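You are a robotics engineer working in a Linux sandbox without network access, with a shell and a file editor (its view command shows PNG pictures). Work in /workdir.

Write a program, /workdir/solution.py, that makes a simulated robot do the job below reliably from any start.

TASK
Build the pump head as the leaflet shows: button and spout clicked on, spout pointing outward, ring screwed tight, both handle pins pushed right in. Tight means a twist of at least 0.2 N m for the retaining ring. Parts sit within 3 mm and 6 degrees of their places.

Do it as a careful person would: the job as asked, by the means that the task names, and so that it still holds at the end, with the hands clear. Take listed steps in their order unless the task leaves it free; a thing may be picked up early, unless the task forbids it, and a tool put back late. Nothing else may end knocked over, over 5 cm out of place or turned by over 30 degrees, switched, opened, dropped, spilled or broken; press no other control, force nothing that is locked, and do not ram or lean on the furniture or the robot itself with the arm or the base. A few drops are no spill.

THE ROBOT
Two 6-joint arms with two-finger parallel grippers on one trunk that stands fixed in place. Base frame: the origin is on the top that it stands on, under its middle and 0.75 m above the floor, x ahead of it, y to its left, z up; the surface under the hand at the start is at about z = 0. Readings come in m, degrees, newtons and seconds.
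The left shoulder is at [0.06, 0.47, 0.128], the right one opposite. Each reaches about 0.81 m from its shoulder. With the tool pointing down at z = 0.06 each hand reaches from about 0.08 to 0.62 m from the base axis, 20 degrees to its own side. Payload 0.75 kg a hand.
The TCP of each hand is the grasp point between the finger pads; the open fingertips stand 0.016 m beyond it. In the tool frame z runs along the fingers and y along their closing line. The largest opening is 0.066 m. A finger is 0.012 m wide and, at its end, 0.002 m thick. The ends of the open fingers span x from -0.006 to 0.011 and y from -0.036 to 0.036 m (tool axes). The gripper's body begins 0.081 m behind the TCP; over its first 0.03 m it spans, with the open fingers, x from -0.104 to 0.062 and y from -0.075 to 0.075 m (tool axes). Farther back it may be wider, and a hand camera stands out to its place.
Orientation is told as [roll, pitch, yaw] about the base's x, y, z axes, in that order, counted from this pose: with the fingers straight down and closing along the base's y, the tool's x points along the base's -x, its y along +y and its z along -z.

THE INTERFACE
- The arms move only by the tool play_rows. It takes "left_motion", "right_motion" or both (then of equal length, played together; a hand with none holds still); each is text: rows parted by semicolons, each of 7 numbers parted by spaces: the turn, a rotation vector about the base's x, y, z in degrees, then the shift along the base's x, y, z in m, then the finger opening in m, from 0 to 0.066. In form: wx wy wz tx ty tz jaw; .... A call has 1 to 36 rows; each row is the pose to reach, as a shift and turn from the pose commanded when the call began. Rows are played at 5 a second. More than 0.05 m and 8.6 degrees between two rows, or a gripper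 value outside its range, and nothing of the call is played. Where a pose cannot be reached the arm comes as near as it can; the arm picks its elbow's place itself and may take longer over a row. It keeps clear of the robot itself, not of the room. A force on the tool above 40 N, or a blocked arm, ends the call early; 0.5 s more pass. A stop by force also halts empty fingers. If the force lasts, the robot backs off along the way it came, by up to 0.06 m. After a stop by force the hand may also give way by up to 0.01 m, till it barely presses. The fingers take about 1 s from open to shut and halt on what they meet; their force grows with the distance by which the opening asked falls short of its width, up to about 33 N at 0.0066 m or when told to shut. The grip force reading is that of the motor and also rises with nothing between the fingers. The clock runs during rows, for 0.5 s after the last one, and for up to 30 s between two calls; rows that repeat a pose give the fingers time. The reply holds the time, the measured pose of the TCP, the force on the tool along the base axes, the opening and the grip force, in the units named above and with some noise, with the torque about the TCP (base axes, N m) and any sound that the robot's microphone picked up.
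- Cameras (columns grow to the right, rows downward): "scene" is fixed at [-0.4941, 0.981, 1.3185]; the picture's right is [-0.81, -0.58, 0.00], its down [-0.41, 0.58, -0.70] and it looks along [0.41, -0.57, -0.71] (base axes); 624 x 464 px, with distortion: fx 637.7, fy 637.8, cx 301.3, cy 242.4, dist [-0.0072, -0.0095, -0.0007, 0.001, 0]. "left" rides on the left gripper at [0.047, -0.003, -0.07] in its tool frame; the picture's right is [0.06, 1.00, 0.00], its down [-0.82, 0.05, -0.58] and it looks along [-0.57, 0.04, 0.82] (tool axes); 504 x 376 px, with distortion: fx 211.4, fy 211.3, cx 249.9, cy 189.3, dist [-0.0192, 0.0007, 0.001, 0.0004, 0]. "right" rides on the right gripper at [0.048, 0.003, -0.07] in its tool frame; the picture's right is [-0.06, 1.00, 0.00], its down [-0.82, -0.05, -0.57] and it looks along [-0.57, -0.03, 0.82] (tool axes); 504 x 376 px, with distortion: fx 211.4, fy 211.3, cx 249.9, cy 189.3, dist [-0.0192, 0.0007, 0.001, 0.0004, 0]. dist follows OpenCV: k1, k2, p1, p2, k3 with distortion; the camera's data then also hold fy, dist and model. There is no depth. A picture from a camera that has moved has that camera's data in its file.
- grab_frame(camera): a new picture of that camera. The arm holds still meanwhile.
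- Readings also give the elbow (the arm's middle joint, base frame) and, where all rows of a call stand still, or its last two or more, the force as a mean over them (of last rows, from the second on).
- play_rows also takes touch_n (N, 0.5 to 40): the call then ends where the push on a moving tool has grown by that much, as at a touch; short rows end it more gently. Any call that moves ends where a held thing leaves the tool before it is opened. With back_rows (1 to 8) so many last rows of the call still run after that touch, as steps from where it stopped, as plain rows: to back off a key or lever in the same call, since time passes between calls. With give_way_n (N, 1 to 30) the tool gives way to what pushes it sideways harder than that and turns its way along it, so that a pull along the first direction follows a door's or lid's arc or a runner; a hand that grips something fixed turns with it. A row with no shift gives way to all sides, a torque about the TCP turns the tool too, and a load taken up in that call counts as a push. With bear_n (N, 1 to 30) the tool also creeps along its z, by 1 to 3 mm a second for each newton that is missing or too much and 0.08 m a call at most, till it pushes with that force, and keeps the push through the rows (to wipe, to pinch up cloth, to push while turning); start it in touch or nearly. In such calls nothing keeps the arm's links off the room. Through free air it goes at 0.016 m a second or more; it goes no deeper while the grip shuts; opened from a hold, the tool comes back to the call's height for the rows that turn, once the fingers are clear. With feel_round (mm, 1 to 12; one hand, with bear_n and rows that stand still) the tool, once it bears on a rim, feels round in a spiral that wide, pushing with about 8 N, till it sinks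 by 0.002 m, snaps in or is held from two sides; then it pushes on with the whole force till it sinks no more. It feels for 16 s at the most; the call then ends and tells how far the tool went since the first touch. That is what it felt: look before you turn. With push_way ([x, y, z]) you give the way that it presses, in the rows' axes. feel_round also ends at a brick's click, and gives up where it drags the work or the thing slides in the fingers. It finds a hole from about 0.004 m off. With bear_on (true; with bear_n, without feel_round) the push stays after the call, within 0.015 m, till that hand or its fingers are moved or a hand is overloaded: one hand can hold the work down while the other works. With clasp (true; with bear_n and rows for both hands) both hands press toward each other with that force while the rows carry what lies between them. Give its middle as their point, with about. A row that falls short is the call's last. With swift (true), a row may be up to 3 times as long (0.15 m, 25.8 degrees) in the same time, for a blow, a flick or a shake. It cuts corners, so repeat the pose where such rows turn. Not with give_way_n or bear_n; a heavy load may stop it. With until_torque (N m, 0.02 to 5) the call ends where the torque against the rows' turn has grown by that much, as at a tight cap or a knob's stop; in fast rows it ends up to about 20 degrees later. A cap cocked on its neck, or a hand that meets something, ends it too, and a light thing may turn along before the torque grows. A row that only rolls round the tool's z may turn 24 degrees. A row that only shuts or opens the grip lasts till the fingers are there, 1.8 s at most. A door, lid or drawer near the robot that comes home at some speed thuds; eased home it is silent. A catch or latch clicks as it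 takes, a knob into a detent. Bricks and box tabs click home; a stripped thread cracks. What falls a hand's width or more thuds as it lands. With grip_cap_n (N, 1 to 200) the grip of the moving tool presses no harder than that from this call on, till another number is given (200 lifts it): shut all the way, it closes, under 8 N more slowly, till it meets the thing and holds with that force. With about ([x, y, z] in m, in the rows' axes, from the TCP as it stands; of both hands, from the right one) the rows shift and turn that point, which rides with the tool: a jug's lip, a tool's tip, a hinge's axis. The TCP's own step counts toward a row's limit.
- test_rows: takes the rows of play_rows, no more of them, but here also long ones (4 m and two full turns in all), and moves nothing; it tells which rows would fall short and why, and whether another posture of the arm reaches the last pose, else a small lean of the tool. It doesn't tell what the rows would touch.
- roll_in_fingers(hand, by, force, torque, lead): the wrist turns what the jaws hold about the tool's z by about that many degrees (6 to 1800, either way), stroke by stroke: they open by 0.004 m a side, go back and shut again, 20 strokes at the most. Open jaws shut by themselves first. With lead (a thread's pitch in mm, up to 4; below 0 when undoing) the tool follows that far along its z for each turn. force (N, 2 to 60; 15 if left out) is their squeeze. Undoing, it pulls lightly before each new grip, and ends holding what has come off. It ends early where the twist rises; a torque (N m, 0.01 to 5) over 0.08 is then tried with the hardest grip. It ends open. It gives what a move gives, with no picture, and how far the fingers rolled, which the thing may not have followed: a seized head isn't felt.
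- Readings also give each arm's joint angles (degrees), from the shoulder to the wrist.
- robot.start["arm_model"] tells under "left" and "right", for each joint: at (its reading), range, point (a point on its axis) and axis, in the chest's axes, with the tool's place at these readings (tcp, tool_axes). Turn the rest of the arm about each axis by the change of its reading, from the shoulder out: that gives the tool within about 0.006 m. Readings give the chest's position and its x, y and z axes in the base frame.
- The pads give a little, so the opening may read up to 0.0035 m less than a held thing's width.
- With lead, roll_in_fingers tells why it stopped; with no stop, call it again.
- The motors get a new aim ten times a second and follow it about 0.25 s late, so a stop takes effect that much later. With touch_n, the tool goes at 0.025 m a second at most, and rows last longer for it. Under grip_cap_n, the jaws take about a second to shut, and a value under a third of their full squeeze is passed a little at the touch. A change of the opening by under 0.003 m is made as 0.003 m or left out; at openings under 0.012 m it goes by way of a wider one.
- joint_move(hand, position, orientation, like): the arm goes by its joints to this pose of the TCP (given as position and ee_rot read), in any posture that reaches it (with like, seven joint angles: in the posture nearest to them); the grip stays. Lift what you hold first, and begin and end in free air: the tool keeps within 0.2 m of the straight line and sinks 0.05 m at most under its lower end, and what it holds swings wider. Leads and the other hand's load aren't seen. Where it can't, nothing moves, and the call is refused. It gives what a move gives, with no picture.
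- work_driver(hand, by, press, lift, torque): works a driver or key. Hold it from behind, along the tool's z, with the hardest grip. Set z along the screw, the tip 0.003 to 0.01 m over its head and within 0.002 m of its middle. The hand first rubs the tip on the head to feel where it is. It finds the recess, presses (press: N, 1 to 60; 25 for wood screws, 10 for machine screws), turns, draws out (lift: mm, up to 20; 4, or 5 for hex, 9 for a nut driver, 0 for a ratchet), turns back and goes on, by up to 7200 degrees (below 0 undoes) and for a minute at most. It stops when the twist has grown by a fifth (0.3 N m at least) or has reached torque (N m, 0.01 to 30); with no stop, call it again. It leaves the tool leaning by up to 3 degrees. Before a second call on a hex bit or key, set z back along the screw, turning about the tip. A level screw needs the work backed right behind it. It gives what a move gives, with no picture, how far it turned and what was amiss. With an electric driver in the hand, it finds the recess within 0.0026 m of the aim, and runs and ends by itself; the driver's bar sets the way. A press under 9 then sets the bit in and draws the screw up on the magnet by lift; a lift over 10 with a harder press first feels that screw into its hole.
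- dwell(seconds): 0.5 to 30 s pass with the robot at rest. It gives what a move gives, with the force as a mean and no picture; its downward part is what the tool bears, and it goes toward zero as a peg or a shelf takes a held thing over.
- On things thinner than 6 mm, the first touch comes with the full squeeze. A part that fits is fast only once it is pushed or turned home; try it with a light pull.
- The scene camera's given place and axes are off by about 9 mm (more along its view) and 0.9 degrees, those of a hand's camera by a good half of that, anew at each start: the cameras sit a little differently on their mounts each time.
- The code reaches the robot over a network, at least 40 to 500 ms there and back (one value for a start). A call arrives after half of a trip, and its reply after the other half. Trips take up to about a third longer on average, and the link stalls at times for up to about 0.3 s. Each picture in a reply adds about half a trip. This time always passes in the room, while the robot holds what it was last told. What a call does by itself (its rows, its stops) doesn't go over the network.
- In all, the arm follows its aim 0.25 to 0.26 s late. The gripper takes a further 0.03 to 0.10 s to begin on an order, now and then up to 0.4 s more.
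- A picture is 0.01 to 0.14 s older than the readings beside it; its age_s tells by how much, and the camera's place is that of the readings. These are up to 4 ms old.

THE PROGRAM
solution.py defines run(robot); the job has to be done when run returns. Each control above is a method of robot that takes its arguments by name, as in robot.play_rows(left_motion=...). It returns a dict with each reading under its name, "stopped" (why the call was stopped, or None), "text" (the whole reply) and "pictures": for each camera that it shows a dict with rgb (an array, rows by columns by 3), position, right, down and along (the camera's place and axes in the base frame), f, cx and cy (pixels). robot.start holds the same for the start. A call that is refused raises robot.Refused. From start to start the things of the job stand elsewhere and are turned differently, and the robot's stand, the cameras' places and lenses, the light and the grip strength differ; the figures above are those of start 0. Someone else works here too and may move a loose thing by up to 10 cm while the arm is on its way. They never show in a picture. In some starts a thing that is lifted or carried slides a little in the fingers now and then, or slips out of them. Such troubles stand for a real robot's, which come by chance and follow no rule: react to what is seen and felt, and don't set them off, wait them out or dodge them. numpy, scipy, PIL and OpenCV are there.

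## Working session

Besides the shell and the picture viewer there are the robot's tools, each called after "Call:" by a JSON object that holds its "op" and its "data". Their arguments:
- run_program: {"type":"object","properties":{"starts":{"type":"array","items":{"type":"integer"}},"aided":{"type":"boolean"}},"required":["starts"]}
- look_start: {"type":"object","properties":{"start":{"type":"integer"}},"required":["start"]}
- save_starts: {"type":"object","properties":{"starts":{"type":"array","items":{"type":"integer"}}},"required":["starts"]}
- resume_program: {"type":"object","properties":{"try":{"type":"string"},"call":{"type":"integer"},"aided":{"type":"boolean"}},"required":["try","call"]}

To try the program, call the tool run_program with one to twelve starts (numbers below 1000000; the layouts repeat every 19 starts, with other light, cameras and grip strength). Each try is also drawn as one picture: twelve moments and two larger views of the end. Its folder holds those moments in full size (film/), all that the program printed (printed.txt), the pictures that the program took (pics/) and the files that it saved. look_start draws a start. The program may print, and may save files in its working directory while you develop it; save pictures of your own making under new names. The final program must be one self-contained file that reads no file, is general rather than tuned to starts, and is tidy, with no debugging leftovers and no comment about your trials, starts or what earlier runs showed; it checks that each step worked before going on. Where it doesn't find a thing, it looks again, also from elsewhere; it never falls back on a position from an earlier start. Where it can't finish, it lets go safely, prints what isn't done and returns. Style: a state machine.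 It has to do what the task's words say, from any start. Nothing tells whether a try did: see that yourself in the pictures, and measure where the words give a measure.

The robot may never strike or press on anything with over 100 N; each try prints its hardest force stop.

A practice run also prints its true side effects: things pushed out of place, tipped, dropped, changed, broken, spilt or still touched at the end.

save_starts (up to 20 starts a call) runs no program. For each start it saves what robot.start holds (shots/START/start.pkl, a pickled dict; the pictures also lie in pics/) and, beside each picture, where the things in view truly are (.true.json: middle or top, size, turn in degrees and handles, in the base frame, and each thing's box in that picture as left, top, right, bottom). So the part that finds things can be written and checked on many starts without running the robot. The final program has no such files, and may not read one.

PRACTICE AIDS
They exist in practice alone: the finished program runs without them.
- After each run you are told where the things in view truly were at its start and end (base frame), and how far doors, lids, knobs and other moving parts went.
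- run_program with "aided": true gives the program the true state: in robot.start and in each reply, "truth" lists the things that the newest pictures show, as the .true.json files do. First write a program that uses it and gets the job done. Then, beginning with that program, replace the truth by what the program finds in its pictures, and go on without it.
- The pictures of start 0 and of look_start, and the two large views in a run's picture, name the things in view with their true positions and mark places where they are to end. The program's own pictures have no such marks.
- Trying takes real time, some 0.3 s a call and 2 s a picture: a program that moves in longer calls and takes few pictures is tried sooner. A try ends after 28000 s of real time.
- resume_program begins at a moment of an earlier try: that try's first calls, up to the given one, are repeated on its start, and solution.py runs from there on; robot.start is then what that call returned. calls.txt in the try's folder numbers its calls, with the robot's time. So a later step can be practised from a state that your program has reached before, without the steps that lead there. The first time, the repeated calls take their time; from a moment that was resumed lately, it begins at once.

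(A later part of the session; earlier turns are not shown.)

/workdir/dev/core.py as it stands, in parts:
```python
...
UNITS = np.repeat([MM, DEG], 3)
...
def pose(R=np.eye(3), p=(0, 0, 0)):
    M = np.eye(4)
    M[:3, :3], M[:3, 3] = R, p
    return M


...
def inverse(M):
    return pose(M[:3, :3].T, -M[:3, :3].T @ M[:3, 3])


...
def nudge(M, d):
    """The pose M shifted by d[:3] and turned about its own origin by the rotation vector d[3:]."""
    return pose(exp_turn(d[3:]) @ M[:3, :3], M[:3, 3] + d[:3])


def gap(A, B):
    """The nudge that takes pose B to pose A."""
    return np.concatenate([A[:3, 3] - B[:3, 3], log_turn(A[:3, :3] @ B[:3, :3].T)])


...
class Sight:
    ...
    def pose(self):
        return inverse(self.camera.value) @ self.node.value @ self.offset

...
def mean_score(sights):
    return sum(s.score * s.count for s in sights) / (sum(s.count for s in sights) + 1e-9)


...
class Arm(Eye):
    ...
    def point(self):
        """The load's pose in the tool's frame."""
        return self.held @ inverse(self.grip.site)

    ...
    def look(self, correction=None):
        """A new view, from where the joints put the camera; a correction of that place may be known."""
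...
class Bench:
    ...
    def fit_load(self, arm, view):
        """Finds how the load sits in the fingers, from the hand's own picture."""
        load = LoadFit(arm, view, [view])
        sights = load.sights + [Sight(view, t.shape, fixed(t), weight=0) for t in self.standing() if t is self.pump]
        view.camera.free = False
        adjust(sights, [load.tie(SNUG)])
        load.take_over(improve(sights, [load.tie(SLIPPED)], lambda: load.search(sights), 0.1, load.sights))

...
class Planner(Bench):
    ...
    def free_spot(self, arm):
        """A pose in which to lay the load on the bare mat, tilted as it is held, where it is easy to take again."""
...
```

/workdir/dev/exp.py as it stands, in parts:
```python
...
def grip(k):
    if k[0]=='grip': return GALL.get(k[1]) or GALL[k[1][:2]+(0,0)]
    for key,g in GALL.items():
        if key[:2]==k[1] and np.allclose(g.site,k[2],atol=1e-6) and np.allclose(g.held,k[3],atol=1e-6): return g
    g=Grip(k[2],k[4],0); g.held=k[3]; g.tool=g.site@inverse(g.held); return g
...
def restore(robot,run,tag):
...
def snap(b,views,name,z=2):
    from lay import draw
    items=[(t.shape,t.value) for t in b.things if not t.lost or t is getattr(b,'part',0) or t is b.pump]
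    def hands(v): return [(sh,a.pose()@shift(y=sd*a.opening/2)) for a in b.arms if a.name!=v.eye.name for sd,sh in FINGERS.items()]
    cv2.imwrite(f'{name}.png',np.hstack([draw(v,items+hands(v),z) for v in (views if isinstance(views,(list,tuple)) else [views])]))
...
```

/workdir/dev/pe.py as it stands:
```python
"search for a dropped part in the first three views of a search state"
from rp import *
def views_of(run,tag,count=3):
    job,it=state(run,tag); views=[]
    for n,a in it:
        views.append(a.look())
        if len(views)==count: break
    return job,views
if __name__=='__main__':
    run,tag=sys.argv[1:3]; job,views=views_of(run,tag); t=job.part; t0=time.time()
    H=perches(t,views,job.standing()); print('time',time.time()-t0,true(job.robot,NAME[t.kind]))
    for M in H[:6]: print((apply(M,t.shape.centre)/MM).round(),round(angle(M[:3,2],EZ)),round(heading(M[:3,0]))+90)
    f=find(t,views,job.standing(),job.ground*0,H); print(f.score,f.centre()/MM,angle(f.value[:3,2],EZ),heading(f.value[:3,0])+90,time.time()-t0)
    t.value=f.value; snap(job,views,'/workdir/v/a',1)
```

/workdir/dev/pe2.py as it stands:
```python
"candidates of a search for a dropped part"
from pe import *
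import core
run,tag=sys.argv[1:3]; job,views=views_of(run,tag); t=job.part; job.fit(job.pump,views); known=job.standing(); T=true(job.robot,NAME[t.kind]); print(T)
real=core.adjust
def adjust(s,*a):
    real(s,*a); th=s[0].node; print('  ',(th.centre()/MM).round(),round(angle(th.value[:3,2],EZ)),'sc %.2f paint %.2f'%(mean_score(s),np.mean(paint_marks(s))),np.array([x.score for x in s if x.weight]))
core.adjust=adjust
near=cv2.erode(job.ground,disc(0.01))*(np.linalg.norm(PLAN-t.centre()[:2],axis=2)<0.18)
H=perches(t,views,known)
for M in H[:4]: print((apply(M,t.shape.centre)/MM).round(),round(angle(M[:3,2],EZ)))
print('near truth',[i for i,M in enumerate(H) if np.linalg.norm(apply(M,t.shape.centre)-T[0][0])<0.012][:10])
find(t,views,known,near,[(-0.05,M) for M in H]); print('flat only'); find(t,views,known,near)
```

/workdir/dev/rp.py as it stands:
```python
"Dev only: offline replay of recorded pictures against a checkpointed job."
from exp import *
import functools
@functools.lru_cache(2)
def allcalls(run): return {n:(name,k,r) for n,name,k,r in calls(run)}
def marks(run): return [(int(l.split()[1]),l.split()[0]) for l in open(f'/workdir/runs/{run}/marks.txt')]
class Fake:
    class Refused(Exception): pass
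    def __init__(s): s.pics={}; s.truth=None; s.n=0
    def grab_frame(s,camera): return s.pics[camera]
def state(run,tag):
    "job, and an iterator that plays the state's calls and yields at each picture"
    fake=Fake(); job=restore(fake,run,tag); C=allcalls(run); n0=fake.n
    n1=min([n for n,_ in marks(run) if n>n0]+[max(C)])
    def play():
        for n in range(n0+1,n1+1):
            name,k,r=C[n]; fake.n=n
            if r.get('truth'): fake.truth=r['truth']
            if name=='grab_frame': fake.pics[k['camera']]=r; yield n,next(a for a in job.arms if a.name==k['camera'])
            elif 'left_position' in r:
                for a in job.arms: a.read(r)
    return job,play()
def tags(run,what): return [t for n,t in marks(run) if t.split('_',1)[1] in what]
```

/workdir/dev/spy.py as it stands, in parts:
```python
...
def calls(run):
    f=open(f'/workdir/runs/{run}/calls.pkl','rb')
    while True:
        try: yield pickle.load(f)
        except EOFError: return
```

Call:
{"op": "run_program", "data": {"starts": [50,51,52,53,54,55,56,57,58,59], "aided": true}}

```text
start 50: the program ran to its end; ended at 882 s after 357 calls; force stops 10, the hardest at 40 N; side effects: pump bellows is still touched; picture: runs/039_start50/film.png
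truly, at the start (base frame, m): pump housing middle [0.211, 0.026, 0.027], turned -138.0 degrees; air valve middle [0.168, 0.318, 0.017], turned -34.0 degrees; pump spring middle [0.168, 0.236, 0.017], turned 49.0 degrees; pump bellows middle [0.413, 0.118, 0.023], turned 147.0 degrees; carrying handle middle [0.46, -0.224, 0.008], turned 78.0 degrees; handle pin middle [0.366, 0.296, 0.016], turned 93.0 degrees; handle pin middle [0.366, 0.221, 0.016], turned 93.0 degrees; pump button middle [0.231, -0.268, 0.009], turned 103.0 degrees; retaining ring middle [0.339, -0.297, 0.01], turned -79.0 degrees; pouring spout middle [0.34, 0.374, 0.015], turned -72.0 degrees; leaflet middle [0.616, 0.092, 0.133], turned -87.0 degrees
truly, at the end (base frame, m): pump housing middle [0.211, 0.026, 0.027], turned -138.0 degrees; air valve middle [0.211, 0.026, 0.031], turned -32.0 degrees; pump spring middle [0.211, 0.026, 0.037], turned 89.0 degrees; pump bellows middle [0.409, -0.113, 0.093], turned -127.0 degrees; carrying handle middle [0.494, -0.194, 0.008], turned 87.0 degrees; handle pin middle [0.366, 0.296, 0.016], turned 93.0 degrees; handle pin middle [0.366, 0.221, 0.016], turned 93.0 degrees; pump button middle [0.231, -0.268, 0.009], turned 103.0 degrees; retaining ring middle [0.339, -0.297, 0.01], turned -79.0 degrees; pouring spout middle [0.34, 0.374, 0.015], turned -72.0 degrees; leaflet middle [0.616, 0.092, 0.133], turned -87.0 degrees; bezel ring middle [0.369, 0.64, 0.006], turned -90.0 degrees; push button middle [0.274, 0.686, 0.008], turned -90.0 degrees
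insert: the valve is not where it was
insert: the spring is not where it was
fetch: the spring is not where it was
insert: the bellows is not where it was
fetch: the fingers closed to 0.0 mm on the bellows
fetch: the fingers closed to 0.0 mm on the bellows
recover: the right arm was stopped: stopped in row 12 (right hand): the force on the tool passed its limit at 40 N (the readings are from after the stop); the commanded pose is now the measured one
recover: the right arm was stopped: stopped in row 11 (right hand): the force on the tool passed its limit at 40 N (the readings are from after the stop); the commanded pose is now the measured one
recover: the right arm was stopped: stopped in row 10 (right hand): the force on the tool passed its limit at 40 N (the readings are from after the stop); the commanded pose is now the measured one
recover: the right arm was stopped: stopped in row 11 (right hand): the force on the tool passed its limit at 40 N (the readings are from after the stop); the commanded pose is now the measured one
recover: the right arm was stopped: stopped in row 11 (right hand): the force on the tool passed its limit at 40 N (the readings are from after the stop); the commanded pose is now the measured one
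recover: the right arm was stopped: stopped in row 11 (right hand): the force on the tool passed its limit at 40 N (the readings are from after the stop); the commanded pose is now the measured one
recover: the right arm was stopped: stopped in row 11 (right hand): the force on the tool passed its limit at 40 N (the readings are from after the stop); the commanded pose is now the measured one
recover: the right arm was stopped: stopped in row 10 (right hand): the force on the tool passed its limit at 40 N (the readings are from after the stop); the commanded pose is now the measured one
recover: the right arm was stopped: stopped in row 10 (right hand): the force on the tool passed its limit at 40 N (the readings are from after the stop); the commanded pose is now the measured one
finish: the right arm was stopped: stopped in row 10 (right hand): the force on the tool passed its limit at 40 N (the readings are from after the stop); the commanded pose is now the measured one
Not done: the bellows is not fitted; the button is not fitted; the ring is not fitted; the ring is not tight; the spout is not fitted; the handle is not fitted; the pin is not fitted; the pin is not fitted; the pins are not pushed right in

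start 51: the program ran to its end; ended at 2014 s after 970 calls; force stops 0; side effects: none; picture: runs/039_start51/film.png
truly, at the start (base frame, m): pump housing middle [0.083, -0.153, 0.027], turned 137.0 degrees; air valve middle [0.159, 0.015, 0.017], turned -40.0 degrees; pump spring middle [0.308, -0.081, 0.017], turned -42.0 degrees; pump bellows middle [0.33, -0.503, 0.023], turned -11.0 degrees; carrying handle middle [0.305, -0.2, 0.008], turned -116.0 degrees; handle pin middle [0.316, 0.096, 0.016], turned 93.0 degrees; handle pin middle [0.316, 0.021, 0.016], turned 93.0 degrees; pump button middle [0.331, -0.378, 0.009], turned 91.0 degrees; retaining ring middle [0.159, -0.344, 0.01], turned -66.0 degrees; pouring spout middle [0.239, 0.228, 0.007], turned -34.0 degrees; bezel ring middle [0.319, 0.44, 0.006], turned -90.0 degrees; bezel ring middle [0.319, 0.525, 0.006], turned -90.0 degrees; push button middle [0.224, 0.486, 0.008], turned -90.0 degrees; leaflet middle [0.573, -0.14, 0.133], turned -90.0 degrees; leaflet middle [0.573, 0.8, 0.133], turned -90.0 degrees
truly, at the end (base frame, m): pump housing middle [0.182, -0.099, 0.027], turned -90.0 degrees; pump bellows middle [0.186, -0.082, 0.077], turned -154.0 degrees; carrying handle middle [0.305, -0.2, 0.008], turned -116.0 degrees; handle pin middle [0.316, 0.096, 0.016], turned 93.0 degrees; handle pin middle [0.316, 0.021, 0.016], turned 93.0 degrees; pump button middle [0.331, -0.378, 0.009], turned 91.0 degrees; retaining ring middle [0.159, -0.344, 0.01], turned -66.0 degrees; pouring spout middle [0.239, 0.228, 0.007], turned -34.0 degrees; bezel ring middle [0.319, 0.44, 0.006], turned -90.0 degrees; push button middle [0.224, 0.486, 0.008], turned -90.0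 degrees; bezel ring middle [0.319, 0.525, 0.006], turned -90.0 degrees; leaflet middle [0.573, -0.14, 0.133], turned -90.0 degrees
arrange: the housing is not where it was
insert: the spring is not where it was
insert: the bellows is not where it was
search: the bellows is nowhere to be seen
search: the bellows is nowhere to be seen
search: the bellows is nowhere to be seen
search: the bellows is nowhere to be seen
search: the bellows is nowhere to be seen
search: the bellows is nowhere to be seen
search: the bellows is nowhere to be seen
search: the bellows is nowhere to be seen
search: the bellows is nowhere to be seen
search: the bellows is nowhere to be seen
search: the bellows is nowhere to be seen
search: the bellows is nowhere to be seen
Not done: the bellows is not fitted; the button is not fitted; the ring is not fitted; the ring is not tight; the spout is not fitted; the handle is not fitted; the pin is not fitted; the pin is not fitted; the pins are not pushed right in

start 52: the program ran to its end; ended at 1544 s after 774 calls; force stops 0; side effects: none; picture: runs/039_start52/film.png
truly, at the start (base frame, m): pump housing middle [0.309, 0.034, 0.027], turned 53.0 degrees; air valve middle [0.306, -0.115, 0.017], turned -114.0 degrees; pump spring middle [0.433, 0.001, 0.017], turned 103.0 degrees; pump bellows middle [0.108, -0.075, 0.023], turned -18.0 degrees; carrying handle middle [0.34, -0.248, 0.008], turned -61.0 degrees; handle pin middle [0.366, 0.246, 0.016], turned 93.0 degrees; handle pin middle [0.366, 0.171, 0.016], turned 93.0 degrees; pump button middle [0.165, -0.283, 0.009], turned -174.0 degrees; retaining ring middle [0.194, -0.388, 0.01], turned -14.0 degrees; pouring spout middle [0.197, 0.282, 0.007],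 turned -158.0 degrees; leaflet middle [0.619, 0.047, 0.133], turned -91.0 degrees
truly, at the end (base frame, m): pump housing middle [0.308, 0.033, 0.027], turned 53.0 degrees; air valve middle [0.308, 0.033, 0.031], turned -102.0 degrees; pump spring middle [0.308, 0.033, 0.037], turned -174.0 degrees; pump bellows middle [0.504, 0.074, 0.033], turned -144.0 degrees; carrying handle middle [0.34, -0.248, 0.008], turned -61.0 degrees; handle pin middle [0.366, 0.246, 0.016], turned 93.0 degrees; handle pin middle [0.366, 0.171, 0.016], turned 93.0 degrees; pump button middle [0.165, -0.283, 0.009], turned -174.0 degrees; retaining ring middle [0.194, -0.388, 0.01], turned -14.0 degrees; pouring spout middle [0.197, 0.282, 0.007], turned -158.0 degrees; bezel ring middle [0.369, 0.59, 0.006], turned -90.0 degrees; push button middle [0.274, 0.636, 0.008], turned -90.0 degrees; bezel ring middle [0.369, 0.675, 0.006], turned -90.0 degrees
insert: the spring is not where it was
insert: the bellows is not where it was
fetch: the bellows is not where it was
search: the bellows is nowhere to be seen
fetch: the bellows is not where it was
search: the bellows is nowhere to be seen
search: the bellows is nowhere to be seen
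search: the bellows is nowhere to be seen
fetch: the bellows is not where it was
search: the bellows is nowhere to be seen
search: the bellows is nowhere to be seen
search: the bellows is nowhere to be seen
search: the bellows is nowhere to be seen
search: the bellows is nowhere to be seen
Not done: the bellows is not fitted; the button is not fitted; the ring is not fitted; the ring is not tight; the spout is not fitted; the handle is not fitted; the pin is not fitted; the pin is not fitted; the pins are not pushed right in

start 53: the program ran to its end; ended at 1729 s after 878 calls; force stops 0; side effects: none; picture: runs/039_start53/film.png
truly, at the start (base frame, m): pump housing middle [0.338, 0.028, 0.027], turned -40.0 degrees; air valve middle [0.362, 0.158, 0.009], turned 134.0 degrees; pump spring middle [0.08, 0.149, 0.017], turned -105.0 degrees; pump bellows middle [0.136, 0.026, 0.023], turned 0.0 degrees; carrying handle middle [0.296, -0.166, 0.008], turned -165.0 degrees; handle pin middle [0.316, 0.246, 0.016], turned 93.0 degrees; handle pin middle [0.316, 0.171, 0.016], turned 93.0 degrees; pump button middle [0.145, -0.159, 0.009], turned 37.0 degrees; retaining ring middle [0.242, -0.381, 0.01], turned 129.0 degrees; pouring spout middle [0.221, 0.29, 0.015], turned -104.0 degrees; leaflet middle [0.563, 0.02, 0.133], turned -95.0 degrees
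truly, at the end (base frame, m): pump housing middle [0.338, 0.028, 0.027], turned -40.0 degrees; pump bellows middle [0.338, 0.029, 0.043], turned -145.0 degrees; carrying handle middle [0.296, -0.166, 0.008], turned -165.0 degrees; handle pin middle [0.316, 0.246, 0.016], turned 93.0 degrees; handle pin middle [0.316, 0.171, 0.016], turned 93.0 degrees; pump button middle [0.338, 0.029, 0.067], turned 115.0 degrees; retaining ring middle [0.333, 0.015, 0.071], turned -55.0 degrees; pouring spout middle [0.221, 0.29, 0.015], turned -104.0 degrees
insert: the bellows is not where it was
insert: the button is not where it was
insert: the ring is not where it was
search: the ring is nowhere to be seen
search: the ring is nowhere to be seen
search: the ring is nowhere to be seen
relay: no grip brings the ring to its place
relay: no grip brings the ring to its place
search: the ring is nowhere to be seen
search: the ring is nowhere to be seen
search: the ring is nowhere to be seen
search: the ring is nowhere to be seen
relay: no grip brings the ring to its place
relay: no grip brings the ring to its place
fetch: the ring is not where it was
Not done: the ring is not fitted; the ring is not tight; the spout is not fitted; the handle is not fitted; the pin is not fitted; the pin is not fitted; the pins are not pushed right in

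start 54: the program ran to its end; ended at 1726 s after 836 calls; force stops 0; side effects: none; picture: runs/039_start54/film.png
truly, at the start (base frame, m): pump housing middle [0.21, 0.038, 0.027], turned 77.0 degrees; air valve middle [0.317, 0.199, 0.025], turned 90.0 degrees; pump spring middle [0.364, 0.07, 0.017], turned -65.0 degrees; pump bellows middle [0.432, 0.051, 0.023], turned 37.0 degrees; carrying handle middle [0.408, -0.064, 0.008], turned -100.0 degrees; handle pin middle [0.366, 0.246, 0.016], turned 93.0 degrees; handle pin middle [0.366, 0.171, 0.016], turned 93.0 degrees; pump button middle [0.227, -0.1, 0.009], turned 32.0 degrees; retaining ring middle [0.176, -0.315, 0.01], turned -124.0 degrees; pouring spout middle [0.3, 0.38, 0.007], turned -68.0 degrees; leaflet middle [0.612, 0.083, 0.133], turned -90.0 degrees
truly, at the end (base frame, m): pump housing middle [0.21, 0.038, 0.027], turned 77.0 degrees; pump spring middle [0.21, 0.039, 0.037], turned -160.0 degrees; pump bellows middle [0.194, 0.035, 0.077], turned 8.0 degrees; carrying handle middle [0.408, -0.064, 0.008], turned -100.0 degrees; handle pin middle [0.366, 0.246, 0.016], turned 93.0 degrees; handle pin middle [0.366, 0.171, 0.016], turned 93.0 degrees; pump button middle [0.227, -0.1, 0.009], turned 32.0 degrees; retaining ring middle [0.176, -0.315, 0.01], turned -124.0 degrees; pouring spout middle [0.3, 0.38, 0.007], turned -68.0 degrees; bezel ring middle [0.369, 0.59, 0.006], turned -90.0 degrees; push button middle [0.274, 0.636, 0.008], turned -90.0 degrees; bezel ring middle [0.369, 0.675, 0.006], turned -90.0 degrees
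insert: the bellows is not where it was
search: the bellows is nowhere to be seen
search: the bellows is nowhere to be seen
fetch: the bellows is not where it was
search: the bellows is nowhere to be seen
search: the bellows is nowhere to be seen
search: the bellows is nowhere to be seen
search: the bellows is nowhere to be seen
fetch: the bellows is not where it was
search: the bellows is nowhere to be seen
search: the bellows is nowhere to be seen
fetch: the bellows is not where it was
search: the bellows is nowhere to be seen
Not done: the bellows is not fitted; the button is not fitted; the ring is not fitted; the ring is not tight; the spout is not fitted; the handle is not fitted; the pin is not fitted; the pin is not fitted; the pins are not pushed right in

start 55: the program ran to its end; ended at 1964 s after 951 calls; force stops 0; side effects: none; picture: runs/039_start55/film.png
truly, at the start (base frame, m): pump housing middle [0.201, 0.095, 0.027], turned -134.0 degrees; air valve middle [0.446, 0.103, 0.017], turned 148.0 degrees; pump spring middle [0.392, 0.028, 0.017], turned 45.0 degrees; pump bellows middle [0.112, -0.174, 0.023], turned 4.0 degrees; carrying handle middle [0.377, -0.129, 0.008], turned -172.0 degrees; handle pin middle [0.316, 0.296, 0.016], turned 93.0 degrees; handle pin middle [0.316, 0.221, 0.016], turned 93.0 degrees; pump button middle [0.218, -0.093, 0.009], turned 32.0 degrees; retaining ring middle [0.199, -0.203, 0.01], turned -26.0 degrees; pouring spout middle [0.238, 0.342, 0.015], turned -32.0 degrees; leaflet middle [0.576, 0.043, 0.133], turned -88.0 degrees
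truly, at the end (base frame, m): pump housing middle [0.202, 0.093, 0.027], turned -134.0 degrees; pump bellows middle [0.203, 0.092, 0.043], turned -73.0 degrees; carrying handle middle [0.377, -0.129, 0.008], turned -172.0 degrees; handle pin middle [0.316, 0.296, 0.016], turned 93.0 degrees; handle pin middle [0.316, 0.221, 0.016], turned 93.0 degrees; pump button middle [0.203, 0.092, 0.067], turned -74.0 degrees; retaining ring middle [0.206, 0.106, 0.071], turned -64.0 degrees; pouring spout middle [0.238, 0.342, 0.015], turned -32.0 degrees; bezel ring middle [0.319, 0.64, 0.006], turned -90.0 degrees; push button middle [0.224, 0.686, 0.008], turned -90.0 degrees; bezel ring middle [0.319, 0.725, 0.006], turned -90.0 degrees
insert: the button is not where it was
insert: the ring is not where it was
search: the ring is nowhere to be seen
search: the ring is nowhere to be seen
search: the ring is nowhere to be seen
search: the ring is nowhere to be seen
search: the ring is nowhere to be seen
search: the ring is nowhere to be seen
search: the ring is nowhere to be seen
search: the ring is nowhere to be seen
search: the ring is nowhere to be seen
search: the ring is nowhere to be seen
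search: the ring is nowhere to be seen
search: the ring is nowhere to be seen
Not done: the ring is not fitted; the ring is not tight; the spout is not fitted; the handle is not fitted; the pin is not fitted; the pin is not fitted; the pins are not pushed right in

start 56: the program ran to its end; ended at 1829 s after 1013 calls; force stops 0; side effects: none; picture: runs/039_start56/film.png
truly, at the start (base frame, m): pump housing middle [0.401, 0.077, 0.027], turned 130.0 degrees; air valve middle [0.115, 0.245, 0.017], turned -129.0 degrees; pump spring middle [0.222, 0.127, 0.017], turned 162.0 degrees; pump bellows middle [0.215, -0.02, 0.023], turned -81.0 degrees; carrying handle middle [0.447, -0.12, 0.008], turned -90.0 degrees; handle pin middle [0.366, 0.296, 0.016], turned 93.0 degrees; handle pin middle [0.366, 0.221, 0.016], turned 93.0 degrees; pump button middle [0.334, -0.135, 0.009], turned 150.0 degrees; retaining ring middle [0.15, -0.142, 0.01], turned 52.0 degrees; pouring spout middle [0.296, 0.35, 0.028], turned -90.0 degrees; leaflet middle [0.62, 0.076, 0.133], turned -89.0 degrees
truly, at the end (base frame, m): pump housing middle [0.268, 0.0, 0.027], turned -90.0 degrees; carrying handle middle [0.302, 0.001, 0.036], turned -90.0 degrees; handle pin middle [0.269, -0.047, 0.035], turned 97.0 degrees; handle pin middle [0.268, 0.048, 0.035], turned 0.0 degrees; pump button middle [0.268, 0.0, 0.067], turned 98.0 degrees; retaining ring middle [0.269, 0.0, 0.056], turned 66.0 degrees; pouring spout middle [0.184, 0.0, 0.037], turned -89.0 degrees; bezel ring middle [0.369, 0.64, 0.006], turned -90.0 degrees; push button middle [0.274, 0.686, 0.008], turned -90.0 degrees; bezel ring middle [0.369, 0.725, 0.006], turned -90.0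 degrees
insert: the button is not where it was
insert: the ring is not where it was
insert: the spout is not where it was
insert: the handle is not where it was
insert: the pin is not where it was
The pump head is built.

start 57: the program ran to its end; ended at 2301 s after 1068 calls; force stops 0; side effects: none; picture: runs/039_start57/film.png
truly, at the start (base frame, m): pump housing middle [0.306, 0.055, 0.027], turned 120.0 degrees; air valve middle [0.263, 0.2, 0.025], turned -98.0 degrees; pump spring middle [0.101, -0.021, 0.017], turned 37.0 degrees; pump bellows middle [0.163, -0.34, 0.023], turned 129.0 degrees; carrying handle middle [0.314, -0.136, 0.008], turned 21.0 degrees; handle pin middle [0.316, 0.246, 0.016], turned 93.0 degrees; handle pin middle [0.316, 0.171, 0.016], turned 93.0 degrees; pump button middle [0.065, -0.188, 0.009], turned 158.0 degrees; retaining ring middle [0.267, -0.351, 0.01], turned 32.0 degrees; pouring spout middle [0.282, 0.349, 0.012], turned 70.0 degrees; leaflet middle [0.558, 0.028, 0.133], turned -95.0 degrees
truly, at the end (base frame, m): pump housing middle [0.269, 0.001, 0.027], turned 90.0 degrees; carrying handle middle [0.235, 0.001, 0.036], turned 90.0 degrees; handle pin middle [0.269, 0.049, 0.035], turned -86.0 degrees; handle pin middle [0.268, -0.047, 0.035], turned 96.0 degrees; pump button middle [0.268, 0.001, 0.067], turned 5.0 degrees; retaining ring middle [0.268, 0.001, 0.056], turned -13.0 degrees; pouring spout middle [0.353, 0.0, 0.037], turned 89.0 degrees; bezel ring middle [0.319, 0.59, 0.006], turned -90.0 degrees; push button middle [0.224, 0.636, 0.008], turned -90.0 degrees; bezel ring middle [0.319, 0.675, 0.006], turned -90.0 degrees
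insert: the button is not where it was
insert: the ring is not where it was
insert: the spout is not where it was
insert: the handle is not where it was
insert: the pin is not where it was
insert: the pin does not go in
insert: the pin does not go in
The pump head is built.

start 58: the program ran to its end; ended at 1728 s after 936 calls; force stops 0; side effects: none; picture: runs/039_start58/film.png
truly, at the start (base frame, m): pump housing middle [0.363, 0.033, 0.027], turned 8.0 degrees; air valve middle [0.46, 0.136, 0.017], turned 148.0 degrees; pump spring middle [0.472, 0.187, 0.017], turned -45.0 degrees; pump bellows middle [0.179, -0.298, 0.023], turned -104.0 degrees; carrying handle middle [0.375, -0.138, 0.008], turned 86.0 degrees; handle pin middle [0.366, 0.296, 0.016], turned 93.0 degrees; handle pin middle [0.366, 0.221, 0.016], turned 93.0 degrees; pump button middle [0.155, -0.181, 0.009], turned -115.0 degrees; retaining ring middle [0.258, -0.139, 0.01], turned -103.0 degrees; pouring spout middle [0.291, 0.333, 0.015], turned -24.0 degrees; leaflet middle [0.624, 0.007, 0.133], turned -93.0 degrees
truly, at the end (base frame, m): pump housing middle [0.263, -0.002, 0.027], turned -91.0 degrees; carrying handle middle [0.297, -0.003, 0.036], turned -91.0 degrees; handle pin middle [0.264, 0.045, 0.035], turned -5.0 degrees; handle pin middle [0.263, -0.051, 0.035], turned 4.0 degrees; pump button middle [0.264, -0.002, 0.067], turned -5.0 degrees; retaining ring middle [0.264, -0.002, 0.056], turned 18.0 degrees; pouring spout middle [0.179, -0.001, 0.037], turned -90.0 degrees; bezel ring middle [0.369, 0.64, 0.006], turned -90.0 degrees; push button middle [0.274, 0.686, 0.008], turned -90.0 degrees; bezel ring middle [0.369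, 0.725, 0.006], turned -90.0 degrees
insert: the ring is not where it was
insert: the spout is not where it was
insert: the handle is not where it was
relay: the handle is not where it was
insert: the pin is not where it was
The pump head is built.

start 59: the program ran to its end; ended at 860 s after 452 calls; force stops 6, the hardest at 45 N; side effects: none; picture: runs/039_start59/film.png
truly, at the start (base frame, m): pump housing middle [0.272, 0.025, 0.027], turned 107.0 degrees; air valve middle [0.453, -0.009, 0.017], turned 157.0 degrees; pump spring middle [0.405, -0.001, 0.017], turned -123.0 degrees; pump bellows middle [0.451, -0.103, 0.023], turned -85.0 degrees; carrying handle middle [0.326, -0.176, 0.008], turned -87.0 degrees; handle pin middle [0.366, 0.246, 0.016], turned 93.0 degrees; handle pin middle [0.366, 0.171, 0.016], turned 93.0 degrees; pump button middle [0.125, -0.08, 0.009], turned 162.0 degrees; retaining ring middle [0.301, -0.355, 0.01], turned 133.0 degrees; pouring spout middle [0.316, 0.365, 0.007], turned -5.0 degrees; leaflet middle [0.611, 0.04, 0.133], turned -90.0 degrees
truly, at the end (base frame, m): pump housing middle [0.266, 0.021, 0.027], turned 26.0 degrees; carrying handle middle [0.326, -0.176, 0.008], turned -87.0 degrees; handle pin middle [0.366, 0.246, 0.016], turned 93.0 degrees; handle pin middle [0.366, 0.171, 0.016], turned 93.0 degrees; pump button middle [0.266, 0.021, 0.067], turned -52.0 degrees; retaining ring middle [0.266, 0.021, 0.056], turned 146.0 degrees; pouring spout middle [0.199, -0.199, 0.007], turned 140.0 degrees; bezel ring middle [0.369, 0.59, 0.006], turned -90.0 degrees; bezel ring middle [0.369, 0.675, 0.006], turned -90.0 degrees
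fetch: the spring is not where it was
insert: the spout is not where it was
fetch: there is no room for this grip on the spout
relay: the right arm was stopped: stopped in row 8 (right hand): the force on the tool passed its limit at 42 N (the readings are from after the stop); the commanded pose is now the measured one
relay: the right arm was stopped: stopped in row 8 (right hand): the force on the tool passed its limit at 43 N (the readings are from after the stop); the commanded pose is now the measured one
relay: the right arm was stopped: stopped in row 8 (right hand): the force on the tool passed its limit at 43 N (the readings are from after the stop); the commanded pose is now the measured one
relay: the right arm was stopped: stopped in row 8 (right hand): the force on the tool passed its limit at 45 N (the readings are from after the stop); the commanded pose is now the measured one
relay: the right arm was stopped: stopped in row 8 (right hand): the force on the tool passed its limit at 40 N (the readings are from after the stop); the commanded pose is now the measured one
relay: no grip brings the spout to its place
Not done: the spout is not fitted; the handle is not fitted; the pin is not fitted; the pin is not fitted; the pins are not pushed right in
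```

```bash
cd /workdir; grep -v "watch" runs/039_start50/log.txt | grep -A32 -m1 "insert: the bellows" | cut -c1-200; echo ------; grep -v "watch" runs/039_start59/log.txt | grep -A32 -m1 "insert: the spout" | cut -c1-200
```

```text
insert: the bellows is not where it was
== 235 t 593.1 recover ['bellows']
== 237 t 595.4 search ['bellows']
    fit housing sc [0.33 0.3  0.34] paint 0.75 at [214.  26.  28.] yaw 133 true (211 26 27 y-138 t0)
    locate bellows lost False sc 0.66 at [205.  13.  71.] z [-0.01  0.   -1.  ] true (202 13 77 y38 t0)
== 249 t None arrange ['bellows']
== 249 t None fetch ['bellows']
== 249 t None relay ['bellows']
    fit bellows sc [0.86] paint 0.94 at [205.  14.  72.] yaw -47 true (202 13 77 y38 t0)
    fit bellows sc [0.81 0.75] paint 0.95 at [205.  14.  70.] yaw -51 true (202 13 77 y38 t0)
    take right bellows w 45.7 z [ 0.   -0.01 -1.  ] held [ 0.6  0.1  1.2 -0.   0.2  0.1]
    fit bellows sc [0.82] paint 0.89 at [ 269. -150.   16.] yaw 162 true (264 -151 23 y-117 t0)
== 273 t None arrange ['bellows']
== 273 t None fetch ['bellows']
    fit bellows sc [0.8] paint 0.91 at [ 270. -149.   16.] yaw 161 true (264 -151 23 y-117 t0)
    fit bellows sc [0.74 0.8 ] paint 0.92 at [ 270. -149.   16.] yaw 164 true (264 -151 23 y-117 t0)
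    take right bellows w 45.9 z [ 0.32  0.15 -0.93] held [ 1.1  0.1  0.1 -0.3  0.8  0.2]
== 284 t None fetch ['bellows']
    take !! the fingers closed to 0.0 mm on the bellows left bellows w 0.0 z [ 0.63 -0.6  -0.49] held 
fetch: the fingers closed to 0.0 mm on the bellows
== 300 t 756.8 recover ['bellows']
== 305 t 765.4 arrange ['bellows']
== 305 t 765.4 fetch ['bellows']
    take !! the fingers closed to 0.0 mm on the bellows left bellows w 0.0 z [ 0.61 -0.61 -0.5 ] held 
fetch: the fingers closed to 0.0 mm on the bellows
== 322 t 806.5 recover ['bellows']
recover: the right arm was stopped: stopped in row 12 (right hand): the force on the tool passed its limit at 40 N (the readings are from after the stop); the commanded pose is now the measured one
== 329 t 822.5 recover ['bellows']
recover: the right arm was stopped: stopped in row 11 (right hand): the force on the tool passed its limit at 40 N (the readings are from after the stop); the commanded pose is now the measured one
== 332 t 828.2 recover ['bellows']
recover: the right arm was stopped: stopped in row 10 (right hand): the force on the tool passed its limit at 40 N (the readings are from after the stop); the commanded pose is now the measured one
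== 335 t 833.7 recover ['bellows']
recover: the right arm was stopped: stopped in row 11 (right hand): the force on the tool passed its limit at 40 N (the readings are from after the stop); the commanded pose is now the measured one
------
insert: the spout is not where it was
== 386 t 738.5 recover ['spout']
== 388 t 740.3 search ['spout']
    fit housing sc [0.52 0.53 0.45] paint 0.81 at [268.  26.  38.] yaw -64 true (265 21 27 y25 t0)
    locate spout lost False sc 0.51 at [307. -37.  22.] z [ 0.99  0.02 -0.15] true (303 -42 20 y-96 t90)
== 399 t None arrange ['spout']
== 399 t None fetch ['spout']
    fit spout sc [0.56] paint 0.83 at [308. -35.  21.] yaw 85 true (303 -42 20 y-96 t90)
    fit spout sc [0.59 0.42] paint 0.80 at [308. -35.  21.] yaw 85 true (303 -42 20 y-96 t90)
    take !! there is no room for this grip on the spout right spout w 18.9 z [-0.06  0.54 -0.84] held 
fetch: there is no room for this grip on the spout
== 405 t None recover ['spout']
== 407 t 787.9 arrange ['spout']
== 407 t 787.9 fetch ['spout']
== 407 t 787.9 relay ['spout']
    fit spout sc [0.43] paint 0.78 at [307. -41.  26.] yaw 84 true (303 -42 20 y-96 t90)
    fit spout sc [0.51 0.48] paint 0.83 at [307. -37.  22.] yaw 85 true (303 -42 20 y-96 t90)
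    take right spout w 34.1 z [ 0.08  0.6  -0.8 ] held [ 0.3  0.   0.7 -0.2  0.3  0.6]
relay: the right arm was stopped: stopped in row 8 (right hand): the force on the tool passed its limit at 42 N (the readings are from after the stop); the commanded pose is now the measured one
== 422 t 814.0 recover ['spout']
== 424 t 815.7 arrange ['spout']
== 424 t 815.7 fetch ['spout']
== 424 t 815.7 relay ['spout']
relay: the right arm was stopped: stopped in row 8 (right hand): the force on the tool passed its limit at 43 N (the readings are from after the stop); the commanded pose is now the measured one
== 427 t 821.2 recover ['spout']
== 429 t 822.9 arrange ['spout']
== 429 t 822.9 fetch ['spout']
== 429 t 822.9 relay ['spout']
relay: the right arm was stopped: stopped in row 8 (right hand): the force on the tool passed its limit at 43 N (the readings are from after the stop); the commanded pose is now the measured one
== 432 t 827.9 recover ['spout']
== 434 t 829.7 arrange ['spout']
== 434 t 829.7 fetch ['spout']
== 434 t 829.7 relay ['spout']
```

```bash
cd /workdir/dev; export OMP_NUM_THREADS=1 OPENBLAS_NUM_THREADS=1 PYTHONPATH=.:$PYTHONPATH; for s in 51 54 53 55; do grep -v "watch" ../runs/039_start$s/log.txt | grep -A8 "insert: the \(bellows\|ring\)" | grep "search \[\|locate\|fit" | tail -4| cut -c1-170; done; python3 pe2.py 039_start51 $(grep -A3 "insert: the bellows" ../runs/039_start51/log.txt | grep -m1 search | cut -d' ' -f2)_search
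```

```text
    fit housing sc [0.27 0.32 0.26] paint 0.64 at [ 189. -100.   27.] yaw -179 true (182 -99 27 y-90 t0)
    locate bellows lost True sc 0.19 at [193. -83. 115.] z [0. 0. 1.] true (186 -82 77 y-154 t0)
    locate bellows lost True sc 0.28 at [193. -83. 115.] z [0. 0. 1.] true (186 -82 77 y-154 t0)
== 353 t 715.6 search ['bellows']
    fit housing sc [0.29 0.35 0.25] paint 0.70 at [212.  34.  29.] yaw -12 true (210 38 27 y77 t0)
    locate bellows lost True sc 0.19 at [196.  30. 114.] z [0.01 0.   1.  ] true (194 35 77 y8 t0)
    locate bellows lost True sc 0.30 at [196.  30. 114.] z [0.01 0.   1.  ] true (194 35 77 y8 t0)
== 206 t 408.3 search ['bellows']
    fit housing sc [0.32 0.29 0.39] paint 0.73 at [336.  29.  39.] yaw -129 true (338 28 27 y-40 t0)
    locate ring lost True sc 0.21 at [331.  20. 101.] z [0. 0. 1.] true (333 15 71 y-55 t34)
    locate ring lost True sc 0.30 at [331.  20. 101.] z [0. 0. 1.] true (333 15 71 y-55 t34)
== 428 t 815.3 search ['ring']
    fit housing sc [0.42 0.4  0.49] paint 0.70 at [205.  87.  38.] yaw 135 true (202 93 27 y-134 t0)
    locate ring lost True sc 0.28 at [210. 101. 106.] z [-0.01 -0.01  1.  ] true (206 106 71 y-64 t34)
    locate ring lost True sc 0.29 at [210. 101. 106.] z [-0.01 -0.01  1.  ] true (206 106 71 y-64 t34)
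== 341 t 676.4 search ['ring']
[([0.186, -0.082, 0.077], -154.0, 0, [0.054, 0.1])]
[254.   8.  34.] 116
[262.  36.  34.] 89
[274.  36.  30.] 132
[262.  32.  38.] 72
near truth []
   [237.   5.  33.] 87 sc 0.19 paint 0.88 [0.29 0.05 0.2 ]
   [294.   5.  31.] 155 sc 0.15 paint 0.97 [0.26 0.  ]
   [239.  -3.  30.] 0 sc 0.15 paint 0.93 [0.1  0.12 0.28]
   [278.  -9.  31.] 156 sc 0.08 paint 0.94 [0.13 0.02 0.11]
   [286.  -1.  30.] 0 sc 0.09 paint 0.94 [0.08 0.09 0.15]
   [283.  -2.  29.] 159 sc 0.10 paint 0.90 [0.1  0.1  0.07]
flat only
   [237.   5.  33.] 87 sc 0.19 paint 0.88 [0.29 0.05 0.2 ]
   [294.   5.  31.] 155 sc 0.15 paint 0.97 [0.26 0.  ]
   [239.  -3.  30.] 0 sc 0.15 paint 0.93 [0.1  0.12 0.28]
   [278.  -9.  31.] 156 sc 0.08 paint 0.94 [0.13 0.02 0.11]
   [286.  -1.  30.] 0 sc 0.09 paint 0.94 [0.08 0.09 0.15]
   [283.  -2.  29.] 159 sc 0.10 paint 0.90 [0.1  0.1  0.07]
```

```bash
cd /workdir/dev; export OMP_NUM_THREADS=1 OPENBLAS_NUM_THREADS=1 PYTHONPATH=.:$PYTHONPATH; cat > sp.py <<'E'
"real slip-outs: when and where"
from exp import *
for r in sys.argv[1:]:
  for d in sorted(glob.glob(f'/workdir/runs/{r}_start*')):
    run=d.split('/')[-1]; H=None; prev=None; since={}
    M=[(int(l.split()[1]),l.split()[0]) for l in open(d+'/marks.txt')]
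    for n,name,k,rep in calls(run):
        for t in rep.get('truth') or []:
            if 'housing' in t['name']: H=np.array(t['centre'])
        if name=='play_rows':
            for s in SIDES:
                if s+'_motion' in k:
                    jaw=float(k[s+'_motion'].split()[-1]); w=rep[s+'_gripper_width']
                    if jaw==0 and w>0.003: since.setdefault(s,(n,rep['clock'],np.array(rep[s+'_position'])))
                    elif jaw==0 and s in since:
                        p=np.array(rep[s+'_position']); n0,t0,p0=since.pop(s)
                        print(run,n,[t for m,t in M if m<n][-1],'after %d calls %.0f s %.0f mm'%(n-n0,rep['clock']-t0,np.linalg.norm(p-p0)/MM),'from pump %.0f z %.0f'%(np.linalg.norm((p-H)[:2])/MM,p[2]/MM),str(rep['stopped'])[:40])
                    elif jaw>0: since.pop(s,None)
E
python3 sp.py 033 034 035 037 038 039
```

```text
034_start10 544 524_insert after 99 calls 119 s 279 mm from pump 81 z 52 stopped in row 5 (left hand): the held t
034_start5 595 593_recover after 48 calls 60 s 294 mm from pump 76 z 56 stopped in row 2 (left hand): the held t
034_start6 120 119_insert after 4 calls 6 s 6 mm from pump 266 z 42 stopped in row 4 (left hand): the force 
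037_start19 501 499_insert after 4 calls 11 s 120 mm from pump 73 z 122 stopped in row 12 (right hand): the held
038_start44 195 184_insert after 13 calls 24 s 179 mm from pump 4 z 117 stopped in row 8 (left hand): the held t
038_start47 534 523_fetch after 1 calls 2 s 23 mm from pump 198 z 41 stopped in row 8 (left hand): the held t
```

```bash
cd /workdir/dev; export OMP_NUM_THREADS=1 OPENBLAS_NUM_THREADS=1 PYTHONPATH=.:$PYTHONPATH; cat > /tmp/q.py <<'E'
from rp import *
C=allcalls('039_start59')
for n in range(415,428):
    name,k,r=C[n]
    T=[(t['centre'],t['tilt'],t['foot_top_z']) for t in r.get('truth') or [] if 'spout' in t['name']]
    print(n,name,r.get('right_position'),r.get('right_ee_rot'),r.get('right_gripper_width'),r.get('right_contact_force'),T)
job=restore(None,'039_start59','424_relay'); a=job.arms[1]; print(a.pose()@a.point()); print(job.free_spot(a)); print(job.free_spot(a)@inverse(a.point()))
E
python3 /tmp/q.py | cut -c1-200
```

```text
415 play_rows [0.2961, -0.0678, 0.0135] [-1.1, 36.3, -94.5] 0.044 [0.8, 0.0, -0.8] [([0.303, -0.042, 0.02], 90, [-0.003, 0.044])]
416 play_rows [0.2965, -0.0679, 0.0133] [-0.9, 36.0, -94.8] 0.0341 [-0.1, -1.0, 0.5] [([0.304, -0.042, 0.02], 90, [-0.003, 0.044])]
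417 play_rows [0.2967, -0.0691, 0.0335] [-1.2, 35.6, -95.1] 0.0341 [0.0, 0.6, -1.4] [([0.305, -0.039, 0.034], 93, [0.014, 0.053])]
418 grab_frame None None None None [([0.305, -0.039, 0.034], 93, [0.014, 0.053])]
419 play_rows [0.2566, -0.1529, 0.0491] [-2.2, 31.5, -58.7] 0.0341 [5.2, 6.0, -3.2] [([0.244, -0.122, 0.044], 92, [0.026, 0.061])]
420 play_rows [0.2248, -0.2052, 0.0273] [-2.5, 37.9, -36.2] 0.0338 [1.0, -1.2, -0.5] [([0.202, -0.182, 0.021], 89, [0.002, 0.04])]
421 grab_frame None None None None [([0.202, -0.182, 0.021], 89, [0.002, 0.04])]
422 play_rows [0.231, -0.2038, 0.0347] [-6.9, 56.5, -40.0] 0.0338 [2.5, 1.7, 4.8] [([0.208, -0.181, 0.035], 91, [0.009, 0.061])]
423 joint_move [0.231, -0.2038, 0.0345] [-6.8, 56.4, -39.9] 0.0338 [3.9, 2.3, 3.7] [([0.208, -0.181, 0.035], 91, [0.009, 0.061])]
424 joint_move [0.231, -0.2038, 0.0345] [-6.7, 56.4, -39.9] 0.0338 [-1.8, -0.8, -1.4] [([0.208, -0.181, 0.035], 91, [0.009, 0.061])]
425 play_rows [0.2259, -0.2312, 0.0346] [-4.1, 56.5, -37.1] 0.0338 [-2.8, 6.0, 11.1] [([0.202, -0.209, 0.034], 90, [0.009, 0.06])]
426 grab_frame None None None None [([0.202, -0.209, 0.034], 90, [0.009, 0.06])]
427 play_rows [0.2271, -0.23, 0.0343] [-4.1, 56.4, -37.8] 0.0338 [1.3, 0.7, 3.8] [([0.204, -0.208, 0.034], 90, [0.008, 0.06])]
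[[-0.65  0.44  0.62  0.22]
 [ 0.51 -0.36  0.78 -0.2 ]
 [ 0.56  0.83  0.01  0.02]
 [ 0.    0.    0.    1.  ]]
[[-0.65  0.44  0.62  0.21]
 [ 0.51 -0.36  0.78 -0.23]
 [ 0.56  0.83  0.01  0.01]
 [ 0.    0.    0.    1.  ]]
[[-0.45  0.59 -0.67  0.23]
 [ 0.35  0.81  0.48 -0.23]
 [ 0.82 -0.02 -0.57  0.02]
 [ 0.    0.    0.    1.  ]]
```

```bash
cd /workdir/dev; export OMP_NUM_THREADS=1 OPENBLAS_NUM_THREADS=1 PYTHONPATH=.:$PYTHONPATH; cat > /tmp/q.py <<'E'
from rp import *
import core
job,it=state('039_start59','407_relay'); j2=restore(None,'039_start59','424_relay'); a=job.arms[1]; t=job.part
a.load=t; a.grip=j2.arms[1].grip; a.held=a.taken=nudge(a.grip.held,np.array([0.3,0,0.7,0,0.3,0])*UNITS)
print((gap(j2.arms[1].held,a.grip.held)/UNITS).round(1))
im=core.improve
def improve(sights,ties,search,margin,judges):
    s=mean_score(judges); r=im(sights,ties,search,margin,judges); print('  ',round(s,2),round(mean_score(judges),2),r); return r
core.improve=improve; V=[]
for n,b in it:
    if n>=418:
        v=a.look(); job.fit_load(a,v); print(n,(gap(a.held,a.grip.held)/UNITS).round(1)); snap(job,[v],f'/tmp/a{n}',1)
cv2.imwrite('/workdir/v/a.png',np.hstack([cv2.imread(f'/tmp/a{n}.png') for n in (418,421)]))
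E
python3 /tmp/q.py | cut -c1-200
```

```text
[ -1.3   0.1   2.8  -2.9 -20.8   0.5]
   0.37 0.37 False
418 [ 0.5  0.   0.6 -0.1  0.3  0.6]
   0.29 0.55 True
421 [ -1.3   0.1   2.7  -2.9 -21.1   0.5]
```

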